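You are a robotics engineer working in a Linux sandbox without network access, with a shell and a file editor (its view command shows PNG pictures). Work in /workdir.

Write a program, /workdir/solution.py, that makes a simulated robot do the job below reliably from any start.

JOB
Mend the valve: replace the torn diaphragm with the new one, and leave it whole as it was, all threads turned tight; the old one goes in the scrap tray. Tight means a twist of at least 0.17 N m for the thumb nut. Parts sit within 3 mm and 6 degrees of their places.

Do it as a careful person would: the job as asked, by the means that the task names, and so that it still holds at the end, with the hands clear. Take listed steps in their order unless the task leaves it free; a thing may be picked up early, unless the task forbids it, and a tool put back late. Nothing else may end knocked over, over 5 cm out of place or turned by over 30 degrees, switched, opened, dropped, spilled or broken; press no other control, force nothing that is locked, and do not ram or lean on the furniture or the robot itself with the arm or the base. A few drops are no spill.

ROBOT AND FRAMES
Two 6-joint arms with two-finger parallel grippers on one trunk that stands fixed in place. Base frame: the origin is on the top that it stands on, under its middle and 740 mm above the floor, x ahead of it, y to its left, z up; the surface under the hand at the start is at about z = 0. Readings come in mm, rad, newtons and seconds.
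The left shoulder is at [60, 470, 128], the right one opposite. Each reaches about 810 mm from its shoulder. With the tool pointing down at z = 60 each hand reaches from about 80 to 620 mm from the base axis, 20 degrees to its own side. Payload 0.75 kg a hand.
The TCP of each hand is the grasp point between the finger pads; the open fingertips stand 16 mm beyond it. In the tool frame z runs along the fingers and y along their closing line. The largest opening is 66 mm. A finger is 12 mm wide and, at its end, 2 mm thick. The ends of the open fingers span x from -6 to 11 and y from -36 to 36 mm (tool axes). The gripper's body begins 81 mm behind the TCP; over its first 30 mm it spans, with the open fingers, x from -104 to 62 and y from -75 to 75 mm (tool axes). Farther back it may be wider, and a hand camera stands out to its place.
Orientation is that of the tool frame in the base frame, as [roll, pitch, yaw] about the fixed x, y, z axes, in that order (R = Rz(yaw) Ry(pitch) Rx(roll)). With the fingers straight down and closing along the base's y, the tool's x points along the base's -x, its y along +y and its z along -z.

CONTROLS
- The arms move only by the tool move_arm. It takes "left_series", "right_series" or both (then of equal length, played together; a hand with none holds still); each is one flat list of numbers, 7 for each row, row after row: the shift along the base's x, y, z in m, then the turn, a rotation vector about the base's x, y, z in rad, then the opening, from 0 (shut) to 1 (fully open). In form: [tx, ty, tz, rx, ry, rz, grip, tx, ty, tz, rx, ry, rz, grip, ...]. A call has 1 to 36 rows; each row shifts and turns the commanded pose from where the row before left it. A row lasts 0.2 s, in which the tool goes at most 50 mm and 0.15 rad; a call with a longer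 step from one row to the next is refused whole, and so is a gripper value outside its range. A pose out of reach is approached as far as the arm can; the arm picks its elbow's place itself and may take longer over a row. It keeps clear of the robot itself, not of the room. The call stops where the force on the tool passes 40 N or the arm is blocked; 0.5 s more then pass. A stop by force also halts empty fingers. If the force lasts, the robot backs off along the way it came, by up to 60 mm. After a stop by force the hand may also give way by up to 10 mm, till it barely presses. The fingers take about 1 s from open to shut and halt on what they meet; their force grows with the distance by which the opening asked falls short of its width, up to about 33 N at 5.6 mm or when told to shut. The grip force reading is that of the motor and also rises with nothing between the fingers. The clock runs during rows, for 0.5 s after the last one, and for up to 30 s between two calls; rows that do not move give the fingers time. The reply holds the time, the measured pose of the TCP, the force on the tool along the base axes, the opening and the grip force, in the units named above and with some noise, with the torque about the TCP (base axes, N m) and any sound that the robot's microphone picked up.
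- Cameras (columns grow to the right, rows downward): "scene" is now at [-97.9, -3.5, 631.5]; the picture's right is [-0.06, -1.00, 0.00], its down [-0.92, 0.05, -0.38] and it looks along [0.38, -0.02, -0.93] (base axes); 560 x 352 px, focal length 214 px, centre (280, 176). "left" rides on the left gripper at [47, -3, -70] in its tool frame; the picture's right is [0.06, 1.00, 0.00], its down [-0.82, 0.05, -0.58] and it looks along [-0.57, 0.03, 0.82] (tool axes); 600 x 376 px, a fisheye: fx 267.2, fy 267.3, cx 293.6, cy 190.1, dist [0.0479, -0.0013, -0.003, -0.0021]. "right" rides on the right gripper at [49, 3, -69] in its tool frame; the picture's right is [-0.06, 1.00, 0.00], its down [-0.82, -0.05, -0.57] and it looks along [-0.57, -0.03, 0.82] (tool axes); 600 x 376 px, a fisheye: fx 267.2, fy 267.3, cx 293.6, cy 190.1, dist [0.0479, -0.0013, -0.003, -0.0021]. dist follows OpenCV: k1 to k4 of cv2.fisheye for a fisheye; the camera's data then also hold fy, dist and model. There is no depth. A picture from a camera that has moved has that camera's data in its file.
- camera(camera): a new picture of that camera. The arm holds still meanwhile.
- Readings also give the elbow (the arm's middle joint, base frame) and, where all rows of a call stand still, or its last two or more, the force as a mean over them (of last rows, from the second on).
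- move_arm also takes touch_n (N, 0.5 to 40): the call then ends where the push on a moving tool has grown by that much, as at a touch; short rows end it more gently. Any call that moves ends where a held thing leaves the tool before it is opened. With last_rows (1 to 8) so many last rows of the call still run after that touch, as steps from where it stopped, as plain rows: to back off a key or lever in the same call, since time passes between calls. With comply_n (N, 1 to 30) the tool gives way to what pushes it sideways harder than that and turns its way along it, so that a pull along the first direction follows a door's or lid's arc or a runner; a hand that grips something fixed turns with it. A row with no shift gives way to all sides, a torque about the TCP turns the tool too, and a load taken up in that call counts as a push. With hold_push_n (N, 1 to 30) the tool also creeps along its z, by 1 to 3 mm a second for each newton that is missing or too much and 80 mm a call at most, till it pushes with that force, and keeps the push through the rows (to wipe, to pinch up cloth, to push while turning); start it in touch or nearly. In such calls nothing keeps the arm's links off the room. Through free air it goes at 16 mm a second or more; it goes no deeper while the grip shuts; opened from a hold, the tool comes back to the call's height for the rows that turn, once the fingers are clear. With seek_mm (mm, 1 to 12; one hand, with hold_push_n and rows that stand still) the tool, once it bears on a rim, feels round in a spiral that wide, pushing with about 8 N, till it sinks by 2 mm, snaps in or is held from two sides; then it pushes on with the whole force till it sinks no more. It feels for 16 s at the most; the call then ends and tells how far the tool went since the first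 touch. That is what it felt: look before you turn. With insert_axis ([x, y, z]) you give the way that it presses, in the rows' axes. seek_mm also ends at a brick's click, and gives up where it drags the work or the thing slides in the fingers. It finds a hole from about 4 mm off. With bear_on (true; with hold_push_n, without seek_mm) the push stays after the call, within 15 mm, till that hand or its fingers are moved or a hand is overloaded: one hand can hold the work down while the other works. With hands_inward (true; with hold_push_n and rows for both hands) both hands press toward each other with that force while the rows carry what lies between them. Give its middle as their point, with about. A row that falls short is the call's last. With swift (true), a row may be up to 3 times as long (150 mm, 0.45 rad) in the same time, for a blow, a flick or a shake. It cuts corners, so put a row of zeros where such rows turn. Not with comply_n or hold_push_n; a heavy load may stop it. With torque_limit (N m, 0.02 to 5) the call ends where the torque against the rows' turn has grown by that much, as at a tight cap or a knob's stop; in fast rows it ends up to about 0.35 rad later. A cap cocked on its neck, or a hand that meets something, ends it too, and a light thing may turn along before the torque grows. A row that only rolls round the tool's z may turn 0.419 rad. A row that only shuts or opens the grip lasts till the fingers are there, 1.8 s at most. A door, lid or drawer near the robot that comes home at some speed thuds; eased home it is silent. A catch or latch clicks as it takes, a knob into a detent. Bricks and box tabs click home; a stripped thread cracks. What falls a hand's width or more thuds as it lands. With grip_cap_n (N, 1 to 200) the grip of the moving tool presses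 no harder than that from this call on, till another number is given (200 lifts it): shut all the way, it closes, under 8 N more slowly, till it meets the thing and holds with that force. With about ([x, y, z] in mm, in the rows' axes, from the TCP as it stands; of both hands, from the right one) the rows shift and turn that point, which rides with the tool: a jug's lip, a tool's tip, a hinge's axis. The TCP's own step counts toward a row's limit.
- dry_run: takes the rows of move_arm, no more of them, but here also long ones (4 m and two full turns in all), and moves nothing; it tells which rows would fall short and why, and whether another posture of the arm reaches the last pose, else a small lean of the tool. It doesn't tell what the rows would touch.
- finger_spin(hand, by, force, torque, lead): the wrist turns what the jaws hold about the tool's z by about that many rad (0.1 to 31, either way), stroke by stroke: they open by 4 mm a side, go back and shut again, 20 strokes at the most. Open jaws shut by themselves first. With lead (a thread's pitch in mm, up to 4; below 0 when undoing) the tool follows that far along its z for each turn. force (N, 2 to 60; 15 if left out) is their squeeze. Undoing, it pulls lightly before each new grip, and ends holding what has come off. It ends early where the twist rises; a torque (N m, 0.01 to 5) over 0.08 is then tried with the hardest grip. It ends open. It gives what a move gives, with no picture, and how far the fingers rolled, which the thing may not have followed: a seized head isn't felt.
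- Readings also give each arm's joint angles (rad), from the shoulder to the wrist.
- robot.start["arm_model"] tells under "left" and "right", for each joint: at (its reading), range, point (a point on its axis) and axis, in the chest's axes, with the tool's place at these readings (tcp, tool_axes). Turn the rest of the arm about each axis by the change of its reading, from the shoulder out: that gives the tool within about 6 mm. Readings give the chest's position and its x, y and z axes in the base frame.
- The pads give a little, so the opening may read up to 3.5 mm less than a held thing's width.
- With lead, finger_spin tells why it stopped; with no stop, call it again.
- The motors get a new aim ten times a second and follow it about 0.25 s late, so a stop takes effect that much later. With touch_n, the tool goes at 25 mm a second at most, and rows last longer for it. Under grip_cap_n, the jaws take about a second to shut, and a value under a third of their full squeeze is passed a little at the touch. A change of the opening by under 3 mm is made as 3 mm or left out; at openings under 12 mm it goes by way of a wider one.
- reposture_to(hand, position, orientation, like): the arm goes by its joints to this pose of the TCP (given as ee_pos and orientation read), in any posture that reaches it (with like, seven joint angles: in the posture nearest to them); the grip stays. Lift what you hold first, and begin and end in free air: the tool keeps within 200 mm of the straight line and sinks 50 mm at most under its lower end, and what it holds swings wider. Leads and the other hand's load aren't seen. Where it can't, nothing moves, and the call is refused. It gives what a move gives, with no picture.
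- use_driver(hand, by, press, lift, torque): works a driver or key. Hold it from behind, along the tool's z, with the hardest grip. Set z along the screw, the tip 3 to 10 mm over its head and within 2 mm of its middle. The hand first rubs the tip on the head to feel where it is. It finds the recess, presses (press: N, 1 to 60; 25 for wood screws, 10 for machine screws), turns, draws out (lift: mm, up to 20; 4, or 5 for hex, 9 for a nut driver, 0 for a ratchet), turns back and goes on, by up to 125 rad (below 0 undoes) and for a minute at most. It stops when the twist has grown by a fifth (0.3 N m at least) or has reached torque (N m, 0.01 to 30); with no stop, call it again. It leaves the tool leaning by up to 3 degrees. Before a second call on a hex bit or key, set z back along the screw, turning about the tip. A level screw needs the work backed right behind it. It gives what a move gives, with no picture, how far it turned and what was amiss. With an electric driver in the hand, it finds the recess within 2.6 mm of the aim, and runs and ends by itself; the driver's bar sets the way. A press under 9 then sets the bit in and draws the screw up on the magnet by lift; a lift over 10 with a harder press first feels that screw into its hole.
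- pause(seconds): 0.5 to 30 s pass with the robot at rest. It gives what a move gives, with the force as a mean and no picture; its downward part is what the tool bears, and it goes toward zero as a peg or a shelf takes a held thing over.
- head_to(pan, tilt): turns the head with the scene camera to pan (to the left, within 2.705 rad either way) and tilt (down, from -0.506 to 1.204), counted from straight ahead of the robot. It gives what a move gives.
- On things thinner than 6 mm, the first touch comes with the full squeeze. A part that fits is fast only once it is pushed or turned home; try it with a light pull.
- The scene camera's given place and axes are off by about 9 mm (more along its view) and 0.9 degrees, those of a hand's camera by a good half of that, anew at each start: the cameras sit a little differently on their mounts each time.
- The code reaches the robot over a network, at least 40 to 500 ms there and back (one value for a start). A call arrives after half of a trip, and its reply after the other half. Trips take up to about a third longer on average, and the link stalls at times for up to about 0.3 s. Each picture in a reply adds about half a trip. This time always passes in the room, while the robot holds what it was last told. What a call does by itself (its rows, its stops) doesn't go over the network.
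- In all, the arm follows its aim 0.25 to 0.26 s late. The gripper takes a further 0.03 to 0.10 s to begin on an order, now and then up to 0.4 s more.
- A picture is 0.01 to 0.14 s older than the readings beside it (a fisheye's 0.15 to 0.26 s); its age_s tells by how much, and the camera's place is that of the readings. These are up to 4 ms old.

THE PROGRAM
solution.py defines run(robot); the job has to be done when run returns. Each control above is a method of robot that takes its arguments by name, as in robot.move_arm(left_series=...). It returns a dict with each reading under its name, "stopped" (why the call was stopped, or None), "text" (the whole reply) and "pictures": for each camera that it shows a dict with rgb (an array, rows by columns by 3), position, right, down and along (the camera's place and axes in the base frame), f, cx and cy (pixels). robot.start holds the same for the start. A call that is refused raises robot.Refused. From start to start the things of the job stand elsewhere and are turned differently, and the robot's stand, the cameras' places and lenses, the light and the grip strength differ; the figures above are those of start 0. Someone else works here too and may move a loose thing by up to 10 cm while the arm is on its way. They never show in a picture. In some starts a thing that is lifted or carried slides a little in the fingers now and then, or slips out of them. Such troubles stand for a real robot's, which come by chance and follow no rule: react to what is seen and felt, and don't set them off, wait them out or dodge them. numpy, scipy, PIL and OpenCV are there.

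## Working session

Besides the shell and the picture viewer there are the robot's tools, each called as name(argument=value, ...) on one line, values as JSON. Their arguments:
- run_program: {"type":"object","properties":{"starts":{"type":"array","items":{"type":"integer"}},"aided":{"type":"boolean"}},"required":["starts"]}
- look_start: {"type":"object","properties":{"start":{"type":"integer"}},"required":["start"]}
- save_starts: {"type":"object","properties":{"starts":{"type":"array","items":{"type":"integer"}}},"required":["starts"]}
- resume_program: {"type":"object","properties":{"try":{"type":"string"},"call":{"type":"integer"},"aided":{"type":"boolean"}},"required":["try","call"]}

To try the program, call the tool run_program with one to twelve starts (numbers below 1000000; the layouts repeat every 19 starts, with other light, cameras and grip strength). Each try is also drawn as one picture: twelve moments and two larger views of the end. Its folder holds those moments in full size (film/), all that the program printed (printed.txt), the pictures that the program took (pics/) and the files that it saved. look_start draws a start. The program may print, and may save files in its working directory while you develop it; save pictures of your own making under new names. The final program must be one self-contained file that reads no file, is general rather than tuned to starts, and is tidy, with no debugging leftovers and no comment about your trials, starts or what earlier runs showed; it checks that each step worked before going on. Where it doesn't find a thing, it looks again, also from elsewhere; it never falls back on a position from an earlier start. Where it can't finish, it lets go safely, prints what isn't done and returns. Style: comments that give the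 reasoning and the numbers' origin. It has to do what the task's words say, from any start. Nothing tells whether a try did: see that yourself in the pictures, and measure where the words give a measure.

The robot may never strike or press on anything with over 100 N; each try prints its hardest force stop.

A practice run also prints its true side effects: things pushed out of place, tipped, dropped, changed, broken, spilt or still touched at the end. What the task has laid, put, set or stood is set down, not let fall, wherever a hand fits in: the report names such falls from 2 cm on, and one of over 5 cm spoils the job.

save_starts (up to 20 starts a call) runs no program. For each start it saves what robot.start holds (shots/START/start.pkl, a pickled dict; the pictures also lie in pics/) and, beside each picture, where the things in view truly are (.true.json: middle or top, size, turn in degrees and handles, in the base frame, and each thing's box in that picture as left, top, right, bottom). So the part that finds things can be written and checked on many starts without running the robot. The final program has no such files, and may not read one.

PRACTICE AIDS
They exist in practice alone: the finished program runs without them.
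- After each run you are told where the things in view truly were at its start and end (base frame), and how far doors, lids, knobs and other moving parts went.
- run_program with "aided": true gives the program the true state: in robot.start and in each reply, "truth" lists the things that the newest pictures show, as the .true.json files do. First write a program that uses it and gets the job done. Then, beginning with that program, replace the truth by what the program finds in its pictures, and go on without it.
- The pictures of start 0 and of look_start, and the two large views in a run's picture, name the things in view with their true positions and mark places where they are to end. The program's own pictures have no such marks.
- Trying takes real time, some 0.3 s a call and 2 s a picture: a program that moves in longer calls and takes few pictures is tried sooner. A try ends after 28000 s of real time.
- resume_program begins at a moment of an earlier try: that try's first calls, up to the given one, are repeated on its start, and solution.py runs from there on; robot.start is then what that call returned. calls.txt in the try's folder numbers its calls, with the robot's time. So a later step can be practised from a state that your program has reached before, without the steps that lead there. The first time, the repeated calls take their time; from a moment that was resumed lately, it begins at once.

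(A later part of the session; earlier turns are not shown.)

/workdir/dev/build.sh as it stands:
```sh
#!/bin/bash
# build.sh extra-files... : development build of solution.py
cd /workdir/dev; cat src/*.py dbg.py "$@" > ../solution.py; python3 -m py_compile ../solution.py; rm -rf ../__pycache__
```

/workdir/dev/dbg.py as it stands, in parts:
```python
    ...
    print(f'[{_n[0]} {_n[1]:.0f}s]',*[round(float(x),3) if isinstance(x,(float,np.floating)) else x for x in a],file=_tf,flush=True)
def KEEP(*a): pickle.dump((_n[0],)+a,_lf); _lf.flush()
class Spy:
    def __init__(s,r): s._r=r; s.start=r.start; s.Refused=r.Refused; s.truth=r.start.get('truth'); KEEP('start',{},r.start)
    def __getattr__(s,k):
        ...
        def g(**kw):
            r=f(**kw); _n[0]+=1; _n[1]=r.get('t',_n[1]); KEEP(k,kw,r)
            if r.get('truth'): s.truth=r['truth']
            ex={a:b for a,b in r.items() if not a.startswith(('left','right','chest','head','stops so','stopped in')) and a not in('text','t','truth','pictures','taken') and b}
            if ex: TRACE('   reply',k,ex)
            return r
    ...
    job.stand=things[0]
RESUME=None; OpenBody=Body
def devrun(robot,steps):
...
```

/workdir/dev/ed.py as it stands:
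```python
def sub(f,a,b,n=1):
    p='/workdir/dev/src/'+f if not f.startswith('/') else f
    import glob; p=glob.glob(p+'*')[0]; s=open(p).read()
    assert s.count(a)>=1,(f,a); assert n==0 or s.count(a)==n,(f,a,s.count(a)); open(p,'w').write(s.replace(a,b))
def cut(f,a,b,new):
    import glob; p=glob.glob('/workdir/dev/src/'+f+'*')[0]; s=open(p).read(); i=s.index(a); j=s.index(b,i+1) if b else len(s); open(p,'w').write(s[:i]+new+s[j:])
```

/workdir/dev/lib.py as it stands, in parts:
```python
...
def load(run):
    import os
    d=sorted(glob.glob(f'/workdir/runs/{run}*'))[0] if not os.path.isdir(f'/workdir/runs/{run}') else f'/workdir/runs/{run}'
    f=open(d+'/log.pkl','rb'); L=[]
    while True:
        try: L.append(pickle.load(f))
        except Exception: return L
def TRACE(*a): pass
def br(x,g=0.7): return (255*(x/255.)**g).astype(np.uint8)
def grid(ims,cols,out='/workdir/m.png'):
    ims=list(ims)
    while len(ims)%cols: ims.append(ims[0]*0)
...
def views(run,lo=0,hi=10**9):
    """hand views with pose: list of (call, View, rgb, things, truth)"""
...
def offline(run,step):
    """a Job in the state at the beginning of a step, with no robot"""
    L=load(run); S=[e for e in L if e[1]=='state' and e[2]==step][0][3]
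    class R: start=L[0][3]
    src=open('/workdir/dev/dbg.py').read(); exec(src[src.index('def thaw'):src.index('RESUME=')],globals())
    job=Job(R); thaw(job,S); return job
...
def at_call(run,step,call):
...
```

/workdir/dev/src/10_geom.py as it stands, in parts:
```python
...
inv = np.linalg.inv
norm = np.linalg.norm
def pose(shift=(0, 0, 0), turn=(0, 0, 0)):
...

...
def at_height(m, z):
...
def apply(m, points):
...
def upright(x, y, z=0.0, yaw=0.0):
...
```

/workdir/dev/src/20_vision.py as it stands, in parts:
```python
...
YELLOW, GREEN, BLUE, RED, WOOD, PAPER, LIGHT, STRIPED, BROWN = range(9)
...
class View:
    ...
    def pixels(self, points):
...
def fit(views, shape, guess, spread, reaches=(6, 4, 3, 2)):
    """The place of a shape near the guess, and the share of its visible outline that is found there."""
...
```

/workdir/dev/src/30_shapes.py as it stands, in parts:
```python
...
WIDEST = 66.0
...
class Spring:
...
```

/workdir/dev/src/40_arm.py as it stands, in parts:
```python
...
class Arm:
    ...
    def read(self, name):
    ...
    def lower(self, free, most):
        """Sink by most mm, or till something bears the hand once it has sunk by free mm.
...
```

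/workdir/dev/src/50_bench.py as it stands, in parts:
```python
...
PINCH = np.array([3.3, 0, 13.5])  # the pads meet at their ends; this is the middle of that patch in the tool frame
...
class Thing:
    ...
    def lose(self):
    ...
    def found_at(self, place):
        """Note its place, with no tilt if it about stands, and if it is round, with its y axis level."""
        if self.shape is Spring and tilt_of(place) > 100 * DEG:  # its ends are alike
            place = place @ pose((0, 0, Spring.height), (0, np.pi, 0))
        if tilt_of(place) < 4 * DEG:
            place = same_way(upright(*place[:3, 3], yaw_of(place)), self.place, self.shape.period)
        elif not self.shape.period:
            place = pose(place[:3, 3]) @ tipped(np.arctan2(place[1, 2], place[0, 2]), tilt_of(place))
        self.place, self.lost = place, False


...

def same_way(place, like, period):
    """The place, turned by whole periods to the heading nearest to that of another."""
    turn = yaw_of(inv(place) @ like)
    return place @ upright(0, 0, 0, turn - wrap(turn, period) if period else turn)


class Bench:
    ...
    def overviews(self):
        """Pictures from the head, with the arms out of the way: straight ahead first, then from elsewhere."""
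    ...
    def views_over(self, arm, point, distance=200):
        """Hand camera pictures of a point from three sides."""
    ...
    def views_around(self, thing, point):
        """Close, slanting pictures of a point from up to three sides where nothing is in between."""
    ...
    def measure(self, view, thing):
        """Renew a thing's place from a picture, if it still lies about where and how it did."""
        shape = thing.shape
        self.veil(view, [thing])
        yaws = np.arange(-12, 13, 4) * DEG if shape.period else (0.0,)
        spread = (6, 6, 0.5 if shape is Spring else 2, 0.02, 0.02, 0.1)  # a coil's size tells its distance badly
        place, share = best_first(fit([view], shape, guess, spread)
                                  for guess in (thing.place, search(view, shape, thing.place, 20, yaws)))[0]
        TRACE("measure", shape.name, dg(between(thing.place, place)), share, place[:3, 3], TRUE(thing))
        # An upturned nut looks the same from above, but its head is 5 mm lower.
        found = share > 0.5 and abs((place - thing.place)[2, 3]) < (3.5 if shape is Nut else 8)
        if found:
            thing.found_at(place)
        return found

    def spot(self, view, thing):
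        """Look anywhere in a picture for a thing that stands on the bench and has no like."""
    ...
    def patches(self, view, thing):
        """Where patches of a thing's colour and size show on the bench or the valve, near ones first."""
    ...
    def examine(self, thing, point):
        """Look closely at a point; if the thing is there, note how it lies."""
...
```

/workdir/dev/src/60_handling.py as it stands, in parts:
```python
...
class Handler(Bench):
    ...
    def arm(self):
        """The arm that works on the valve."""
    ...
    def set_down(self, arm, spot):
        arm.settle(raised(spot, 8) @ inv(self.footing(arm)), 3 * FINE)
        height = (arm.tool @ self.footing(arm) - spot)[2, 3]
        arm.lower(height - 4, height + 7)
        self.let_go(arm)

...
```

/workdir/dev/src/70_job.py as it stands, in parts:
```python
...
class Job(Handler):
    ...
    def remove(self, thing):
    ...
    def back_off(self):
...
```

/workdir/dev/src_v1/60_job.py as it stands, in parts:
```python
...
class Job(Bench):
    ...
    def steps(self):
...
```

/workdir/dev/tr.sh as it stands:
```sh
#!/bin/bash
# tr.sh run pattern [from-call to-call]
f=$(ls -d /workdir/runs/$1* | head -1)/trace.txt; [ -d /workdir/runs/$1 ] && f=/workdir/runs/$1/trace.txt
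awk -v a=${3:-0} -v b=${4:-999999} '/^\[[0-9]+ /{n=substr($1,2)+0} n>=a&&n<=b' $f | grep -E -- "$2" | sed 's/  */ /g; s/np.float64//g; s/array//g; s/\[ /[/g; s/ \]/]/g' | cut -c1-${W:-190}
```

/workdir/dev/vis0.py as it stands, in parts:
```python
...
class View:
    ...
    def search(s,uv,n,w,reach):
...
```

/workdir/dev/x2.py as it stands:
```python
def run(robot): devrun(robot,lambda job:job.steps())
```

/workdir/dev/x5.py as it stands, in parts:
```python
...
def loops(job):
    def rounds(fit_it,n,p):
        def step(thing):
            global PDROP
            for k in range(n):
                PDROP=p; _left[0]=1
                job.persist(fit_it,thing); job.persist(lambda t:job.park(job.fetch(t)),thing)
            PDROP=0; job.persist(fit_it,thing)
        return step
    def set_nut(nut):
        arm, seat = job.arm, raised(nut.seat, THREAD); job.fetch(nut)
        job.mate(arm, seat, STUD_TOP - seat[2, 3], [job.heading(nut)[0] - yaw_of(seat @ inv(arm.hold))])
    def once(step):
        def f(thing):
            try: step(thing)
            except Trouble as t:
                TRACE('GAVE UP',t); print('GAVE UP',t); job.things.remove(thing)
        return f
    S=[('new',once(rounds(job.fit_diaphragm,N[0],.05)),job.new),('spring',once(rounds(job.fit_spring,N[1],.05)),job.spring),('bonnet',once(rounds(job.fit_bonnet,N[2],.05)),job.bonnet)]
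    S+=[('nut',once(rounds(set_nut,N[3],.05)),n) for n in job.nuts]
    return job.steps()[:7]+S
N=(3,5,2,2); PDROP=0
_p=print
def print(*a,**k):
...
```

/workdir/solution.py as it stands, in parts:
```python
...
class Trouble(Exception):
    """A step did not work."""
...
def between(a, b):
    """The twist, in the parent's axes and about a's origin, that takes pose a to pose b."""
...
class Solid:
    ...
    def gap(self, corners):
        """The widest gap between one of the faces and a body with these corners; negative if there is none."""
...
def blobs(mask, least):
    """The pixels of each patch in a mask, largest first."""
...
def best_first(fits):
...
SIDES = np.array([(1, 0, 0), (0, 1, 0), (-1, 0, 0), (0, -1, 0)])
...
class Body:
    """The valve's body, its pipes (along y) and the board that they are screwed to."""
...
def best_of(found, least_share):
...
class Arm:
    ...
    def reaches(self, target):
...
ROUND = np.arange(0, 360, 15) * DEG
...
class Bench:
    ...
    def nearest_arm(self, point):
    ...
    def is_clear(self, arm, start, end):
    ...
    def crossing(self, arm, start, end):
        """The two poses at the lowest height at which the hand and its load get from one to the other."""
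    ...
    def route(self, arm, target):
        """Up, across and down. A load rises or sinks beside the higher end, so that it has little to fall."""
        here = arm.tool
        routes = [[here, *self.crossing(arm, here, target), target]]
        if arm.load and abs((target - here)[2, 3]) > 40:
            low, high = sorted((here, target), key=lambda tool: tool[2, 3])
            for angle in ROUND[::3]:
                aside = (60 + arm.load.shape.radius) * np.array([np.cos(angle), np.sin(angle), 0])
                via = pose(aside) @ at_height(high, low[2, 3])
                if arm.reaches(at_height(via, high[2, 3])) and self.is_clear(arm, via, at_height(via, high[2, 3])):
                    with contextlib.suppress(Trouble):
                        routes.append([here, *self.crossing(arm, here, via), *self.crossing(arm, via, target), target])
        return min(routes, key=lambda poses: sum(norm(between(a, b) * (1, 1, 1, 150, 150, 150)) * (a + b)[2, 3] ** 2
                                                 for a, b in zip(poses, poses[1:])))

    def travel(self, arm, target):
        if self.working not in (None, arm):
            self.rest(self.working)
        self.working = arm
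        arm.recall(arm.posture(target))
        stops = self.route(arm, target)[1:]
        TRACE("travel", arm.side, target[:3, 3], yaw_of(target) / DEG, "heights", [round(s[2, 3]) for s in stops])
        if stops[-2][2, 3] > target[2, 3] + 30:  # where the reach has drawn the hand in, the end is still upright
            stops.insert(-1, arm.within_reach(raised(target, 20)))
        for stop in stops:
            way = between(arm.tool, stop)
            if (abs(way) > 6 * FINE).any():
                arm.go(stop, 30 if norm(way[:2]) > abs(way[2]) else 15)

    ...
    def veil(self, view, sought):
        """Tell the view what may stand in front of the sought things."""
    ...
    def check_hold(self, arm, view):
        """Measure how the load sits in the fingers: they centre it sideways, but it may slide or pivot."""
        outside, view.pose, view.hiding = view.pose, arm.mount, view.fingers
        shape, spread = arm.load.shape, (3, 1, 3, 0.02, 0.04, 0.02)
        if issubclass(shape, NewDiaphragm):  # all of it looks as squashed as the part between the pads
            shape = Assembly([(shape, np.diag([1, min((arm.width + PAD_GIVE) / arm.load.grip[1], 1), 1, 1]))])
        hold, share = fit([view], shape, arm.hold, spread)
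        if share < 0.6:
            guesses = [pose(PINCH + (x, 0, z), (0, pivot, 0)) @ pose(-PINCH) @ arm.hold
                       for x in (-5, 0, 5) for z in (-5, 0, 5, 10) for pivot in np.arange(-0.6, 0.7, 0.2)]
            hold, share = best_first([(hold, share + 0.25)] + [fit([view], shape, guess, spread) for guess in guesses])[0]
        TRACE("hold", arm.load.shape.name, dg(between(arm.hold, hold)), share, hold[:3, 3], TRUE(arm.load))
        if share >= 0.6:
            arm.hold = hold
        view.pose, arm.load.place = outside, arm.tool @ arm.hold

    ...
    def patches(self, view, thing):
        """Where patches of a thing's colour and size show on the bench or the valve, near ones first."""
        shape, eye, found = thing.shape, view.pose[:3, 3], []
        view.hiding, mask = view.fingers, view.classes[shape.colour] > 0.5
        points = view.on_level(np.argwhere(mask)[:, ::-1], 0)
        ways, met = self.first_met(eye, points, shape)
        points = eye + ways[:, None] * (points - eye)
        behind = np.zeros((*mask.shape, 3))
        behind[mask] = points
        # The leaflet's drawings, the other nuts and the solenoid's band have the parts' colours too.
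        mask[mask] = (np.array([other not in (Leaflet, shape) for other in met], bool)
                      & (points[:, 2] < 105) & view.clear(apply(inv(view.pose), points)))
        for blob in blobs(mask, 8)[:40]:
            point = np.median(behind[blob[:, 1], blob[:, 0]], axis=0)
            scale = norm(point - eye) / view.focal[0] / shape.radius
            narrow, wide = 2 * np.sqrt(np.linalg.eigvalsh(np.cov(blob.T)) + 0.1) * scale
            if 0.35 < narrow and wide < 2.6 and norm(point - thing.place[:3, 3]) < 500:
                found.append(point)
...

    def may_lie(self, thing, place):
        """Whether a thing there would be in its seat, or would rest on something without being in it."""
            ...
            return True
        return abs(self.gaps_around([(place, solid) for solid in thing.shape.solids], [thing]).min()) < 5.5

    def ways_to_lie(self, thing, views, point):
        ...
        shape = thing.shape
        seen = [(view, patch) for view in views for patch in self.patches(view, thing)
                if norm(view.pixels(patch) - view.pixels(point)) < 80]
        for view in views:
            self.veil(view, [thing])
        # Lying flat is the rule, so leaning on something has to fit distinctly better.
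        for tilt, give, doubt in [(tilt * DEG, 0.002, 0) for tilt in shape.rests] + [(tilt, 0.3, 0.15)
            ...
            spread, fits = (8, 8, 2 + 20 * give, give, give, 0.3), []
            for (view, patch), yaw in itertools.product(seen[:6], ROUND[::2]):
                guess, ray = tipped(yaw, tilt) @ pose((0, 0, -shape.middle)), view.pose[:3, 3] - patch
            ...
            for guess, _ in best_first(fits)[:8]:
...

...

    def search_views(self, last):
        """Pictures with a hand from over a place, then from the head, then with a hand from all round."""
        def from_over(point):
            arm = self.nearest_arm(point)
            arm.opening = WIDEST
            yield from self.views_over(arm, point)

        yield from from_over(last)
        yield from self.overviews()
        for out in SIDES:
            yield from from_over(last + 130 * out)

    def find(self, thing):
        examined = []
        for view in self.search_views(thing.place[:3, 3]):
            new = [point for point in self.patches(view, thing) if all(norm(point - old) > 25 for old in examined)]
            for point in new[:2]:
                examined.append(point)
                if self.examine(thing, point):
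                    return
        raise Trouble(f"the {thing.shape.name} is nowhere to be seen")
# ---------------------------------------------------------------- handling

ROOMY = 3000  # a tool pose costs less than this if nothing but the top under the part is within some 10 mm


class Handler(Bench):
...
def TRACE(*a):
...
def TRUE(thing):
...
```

```bash
cd /workdir/dev && W=170 ./tr.sh 026 'measure|carrier|hold|closed|TROUBLE| is ' 1041 1180 | sed 's/TRUE/T/' | head -40; ls -la ../runs/*/log.pkl | awk '{print $9}' | cut -d/ -f3 | tr '\n' ' '
```

```text
[1041 1558s] TROUBLE the spring slipped out of the fingers
[1057 1582s] is [-0.77 -0.64 -0.] T [8 109 10] yaw -53.0 tilt 90 mine [7.9 110.1 8.2]
[1057 1582s] carrier left 180.0 inf
[1057 1582s] carrier left 89.994 2400.361
[1062 1605s] measure spring [0.82 -1.83 -0.24 -0.18 0.22 -1.7] 0.615 [16.7 101.64 7.97] T [8 109 10] yaw -53.0 tilt 90 mine [7.9 110.1 8.2]
[1066 1610s] closed spring 20.3 [-0.2 0.6 0.4] [0.24 -0.63 -0.17 0.08 0.07 -0.28]
[1068 1613s] hold spring [0.75 -0.12 -1.21 -0. 0.79 -0.07] 0.842 [17.88 0.26 12.88] T [3 117 40] yaw -49.0 tilt 89 mine [3.5 117.4 37.9]
[1074 1630s] hold spring [0.61 -0.35 -1.32 -0.01 0.75 -0.42] 0.763 [18.49 -0.09 11.56] T [155 -49 40] yaw -107.0 tilt 132 mine [153.5 -49. 39.8]
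[1100 1675s] is [1. -0.08 -0.] T [137 -40 10] yaw -91.0 tilt 90 mine [134.2 -38.7 7.9]
[1100 1675s] carrier left 180.0 inf
[1100 1675s] carrier right 131.995 1965.775
[1103 1687s] measure spring [-6.34 -0.47 0.3 0. 0.06 1.94] 0.673 [112.88 -53.09 8.16] T [137 -40 10] yaw -91.0 tilt 90 mine [134.2 -38.7 7.9]
[1108 1694s] closed spring 19.2 [0.2 0.5 2.] [0.06 -0.84 -1.56 -0.67 -0.08 0.36]
[1110 1697s] hold spring [-6.32 -1.22 6.32 -0.18 3.27 -0.24] 0.967 [-12.4 -0.65 30.38] T [167 -43 39] yaw -95.0 tilt 90 mine [157.1 -42.7 37.5]
[1115 1709s] hold spring [3.26 0.15 -6.6 -0.03 -32.78 -0.09] 0.868 [-9.14 -0.5 23.78] T [123 -45 56] yaw 95.0 tilt 6 mine [121.2 -46.3 37.3]
[1126 1722s] measure spring [22.26 -1.61 -0.02 0.46 0.24 -0.] 0.3 [141.04 -66.11 -0.02] T [148 -54 10] yaw 84.0 tilt 90 mine [120.8 -49.6 13.]
[1141 1749s] is [0.99 -0.16 0.] T [148 -54 10] yaw 84.0 tilt 90 mine [146.9 -53.4 10.4]
[1141 1749s] carrier left 180.0 inf
[1141 1749s] carrier right 132.004 1229.003
[1145 1765s] measure spring [-0.63 -1.21 -0.03 -0.01 -0.04 -0.24] 0.538 [131.39 -67.43 10.39] T [148 -54 10] yaw 84.0 tilt 90 mine [146.9 -53.4 10.4]
[1149 1771s] closed spring 19.2 [0.6 0.1 1.1] [0.54 0.5 1.89 -0.01 -0.31 -0.34]
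[1151 1774s] hold spring [-0.07 0.53 1.33 -0.19 -1.17 0.21] 0.743 [14.46 0.66 22.79] T [177 -62 39] yaw 81.0 tilt 90 mine [176.1 -61.5 39.2]
[1156 1784s] hold spring [-0.95 -0.83 -1.53 -0.05 -2.49 0.06] 0.853 [13.51 -0.18 21.26] T [144 -43 33] yaw -121.0 tilt 5 mine [141.4 -42.4 32.2]
[1165 1795s] measure spring [1.42 0.55 0.12 0.28 0.21 0.01] 0.577 [141.27 -60.66 0.12] T [145 -48 13] yaw -123.0 tilt 0 mine [141.9 -46.3 13.]
[1165 1795s] carrier left 180.0 378.441
[1171 1816s] measure spring [1.64 -0.86 0.02 0.6 -0.42 0.01] 0.769 [142.92 -61.51 0.15] T [145 -48 13] yaw -123.0 tilt 0 mine [143.3 -45.7 13.1]
[1178 1825s] closed spring 20.3 [0.1 0.8 0.3] [-1.62 0.51 0.21 -0.32 0.26 -0.5]
[1180 1828s] hold spring [-0.94 -0.11 2.03 -0.09 -0.14 -0.] 0.879 [2.28 -0.14 29.16] T [146 -47 38] yaw -122.0 tilt 1 mine [146.1 -46.3 38.5]
002_start0 004_start11 004_start7 005_start0 006_start0 007_start0 009_start0 010_start0 011_start0 012_start0 012_start13 012_start14 012_start15 012_start3 012_start4 012_start6 012_start8 013_start3 014_start0 015_start0 016_start0 017_start0 018_start0 019_start0 024_start10 024_start13 025_start14 
```

```bash
cd /workdir/dev && cat > t15.py <<'EOF'
from lib import *
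import re
flip=lambda p:p@pose((0,0,15),(0,np.pi,0))
for run in ('024_start10','024_start13','019_start0','018_start0','017_start0'):
    T=open(f'/workdir/runs/{run}/trace.txt').read(); M={int(m[1]) for m in re.finditer(r'\[(\d+) \d+s\] measure thumb',T)}; out=[]
    for n,v,rgb,th,tr in views(run):
        if n not in M: continue
        tool=v.pose@inv(v.mount); place=min([p for s,p in th if s=='Nut'],key=lambda p:norm((p-tool)[:3,3]))
        p=upright(*place[:2,3]); r=[]
        for g in (p,flip(p)):
            q,s=fit([v],Nut,search(v,Nut,g,20),(6,6,2,.02,.02,.1)); r.append(f'{s:.2f}/{(q-g)[2,3]:.1f}')
        out.append(' '.join(r))
    print(run,' | '.join(out))
EOF
python3 t15.py
```

```text
024_start10 0.56/-6.4 0.65/-2.0 | 0.60/-6.9 0.66/-2.4 | 0.60/-7.7 0.74/-2.7 | 0.69/-7.3 0.84/-2.8 | 0.75/-7.3 0.84/-2.7 | 0.71/-7.6 0.78/-3.1
024_start13 0.99/-0.8 0.82/3.5
019_start0 0.94/-0.9 0.79/3.5
018_start0 
017_start0 
```

```bash
cd /workdir/dev && cat > e1.py <<'EOF'
from ed import *
sub('50','''        # An upturned nut looks the same from above, but its head is 5 mm lower.
        found = share > 0.5 and abs((place - thing.place)[2, 3]) < (3.5 if shape is Nut else 8)
''','''        found = share > 0.5 and abs((place - thing.place)[2, 3]) < 8
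        if found and shape is Nut:  # an upturned one looks much the same from above
            found = fit([view], Nut, upturned(Nut, at_height(place, thing.place[2, 3])), spread)[1] < share + 0.03
''')
sub('50','''            place = place @ pose((0, 0, Spring.height), (0, np.pi, 0))
''','''            place = upturned(Spring, place)
''')
sub('50','''def same_way(place''','''def upturned(shape, place):
    return place @ pose((0, 0, shape.height), (0, np.pi, 0))


def same_way(place''')
sub('60','''        arm.lower(height - 4, height + 7)
''','''        # The load may have slid up between the fingers, so go on till it bears or they would.
        arm.lower(height - 4, max(apply(arm.tool, PINCH)[2] - spot[2, 3], height + 7))
''')
sub('/workdir/dev/x5.py','job.things.remove(thing)','thing.lose(); job.back_off()')
sub('/workdir/dev/x5.py','N=(3,5,2,2)','SEED=1; N=(0,9,0,0)')
sub('/workdir/dev/x5.py','for n in job.nuts]','for n in job.nuts if N[3]]')
EOF
python3 e1.py; ./build.sh res.py x4.py x5.py
```

```text
(no output)
```

resume_program(try="024_start14", call=780, aided=true)

```text
start 14: the program ran to its end; ended at 6843 s after 2327 calls; force stops 0; side effects: none; picture: runs/027_start14/film.png
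truly, at the start (base frame, mm): new diaphragm middle [243.0, -24.0, 12.0], turned -25.0 degrees; valve bonnet middle [160.0, 150.0, 106.0], turned -90.0 degrees; thumb nut middle [118.0, 192.0, 85.0], turned -90.0 degrees; thumb nut middle [202.0, 192.0, 85.0], turned -90.0 degrees; thumb nut middle [118.0, 108.0, 85.0], turned -90.0 degrees; thumb nut middle [202.0, 108.0, 85.0], turned -90.0 degrees; scrap tray top [130.0, -180.0, 4.0], turned -90.0 degrees; leaflet middle [363.0, 319.0, 133.0], turned -100.0 degrees
truly, at the end (base frame, mm): valve spring middle [52.0, 23.0, 10.0], turned 30.0 degrees; valve bonnet middle [160.0, 149.0, 106.0], turned -90.0 degrees; thumb nut middle [60.0, 301.0, 8.0], turned 3.0 degrees; thumb nut middle [-18.0, 219.0, 8.0], turned 6.0 degrees; thumb nut middle [43.0, 179.0, 8.0], turned 51.0 degrees; thumb nut middle [196.0, 340.0, 8.0], turned 126.0 degrees; torn diaphragm middle [131.0, -185.0, 16.0], turned 75.0 degrees; scrap tray top [130.0, -180.0, 4.0], turned -90.0 degrees; leaflet middle [363.0, 319.0, 133.0], turned -100.0 degrees; scrap tray middle [130.0, -180.0, 11.0], turned -90.0 degrees
GAVE UP the spring is nowhere to be seen
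ALL DONE
```

```bash
cd /workdir/dev && python3 dr.py 027
```

```text
027_start14
 820 DROP spring [-17,145,119] |x[] |x[] |x[] |x[39,0.21,0,0.18] |x[90,0.35,0,0.34] |x[] |x[90,0.4,0,0.31] |x[] |x[] |x[90,0.37,44,0.24] GAVEUP 
```

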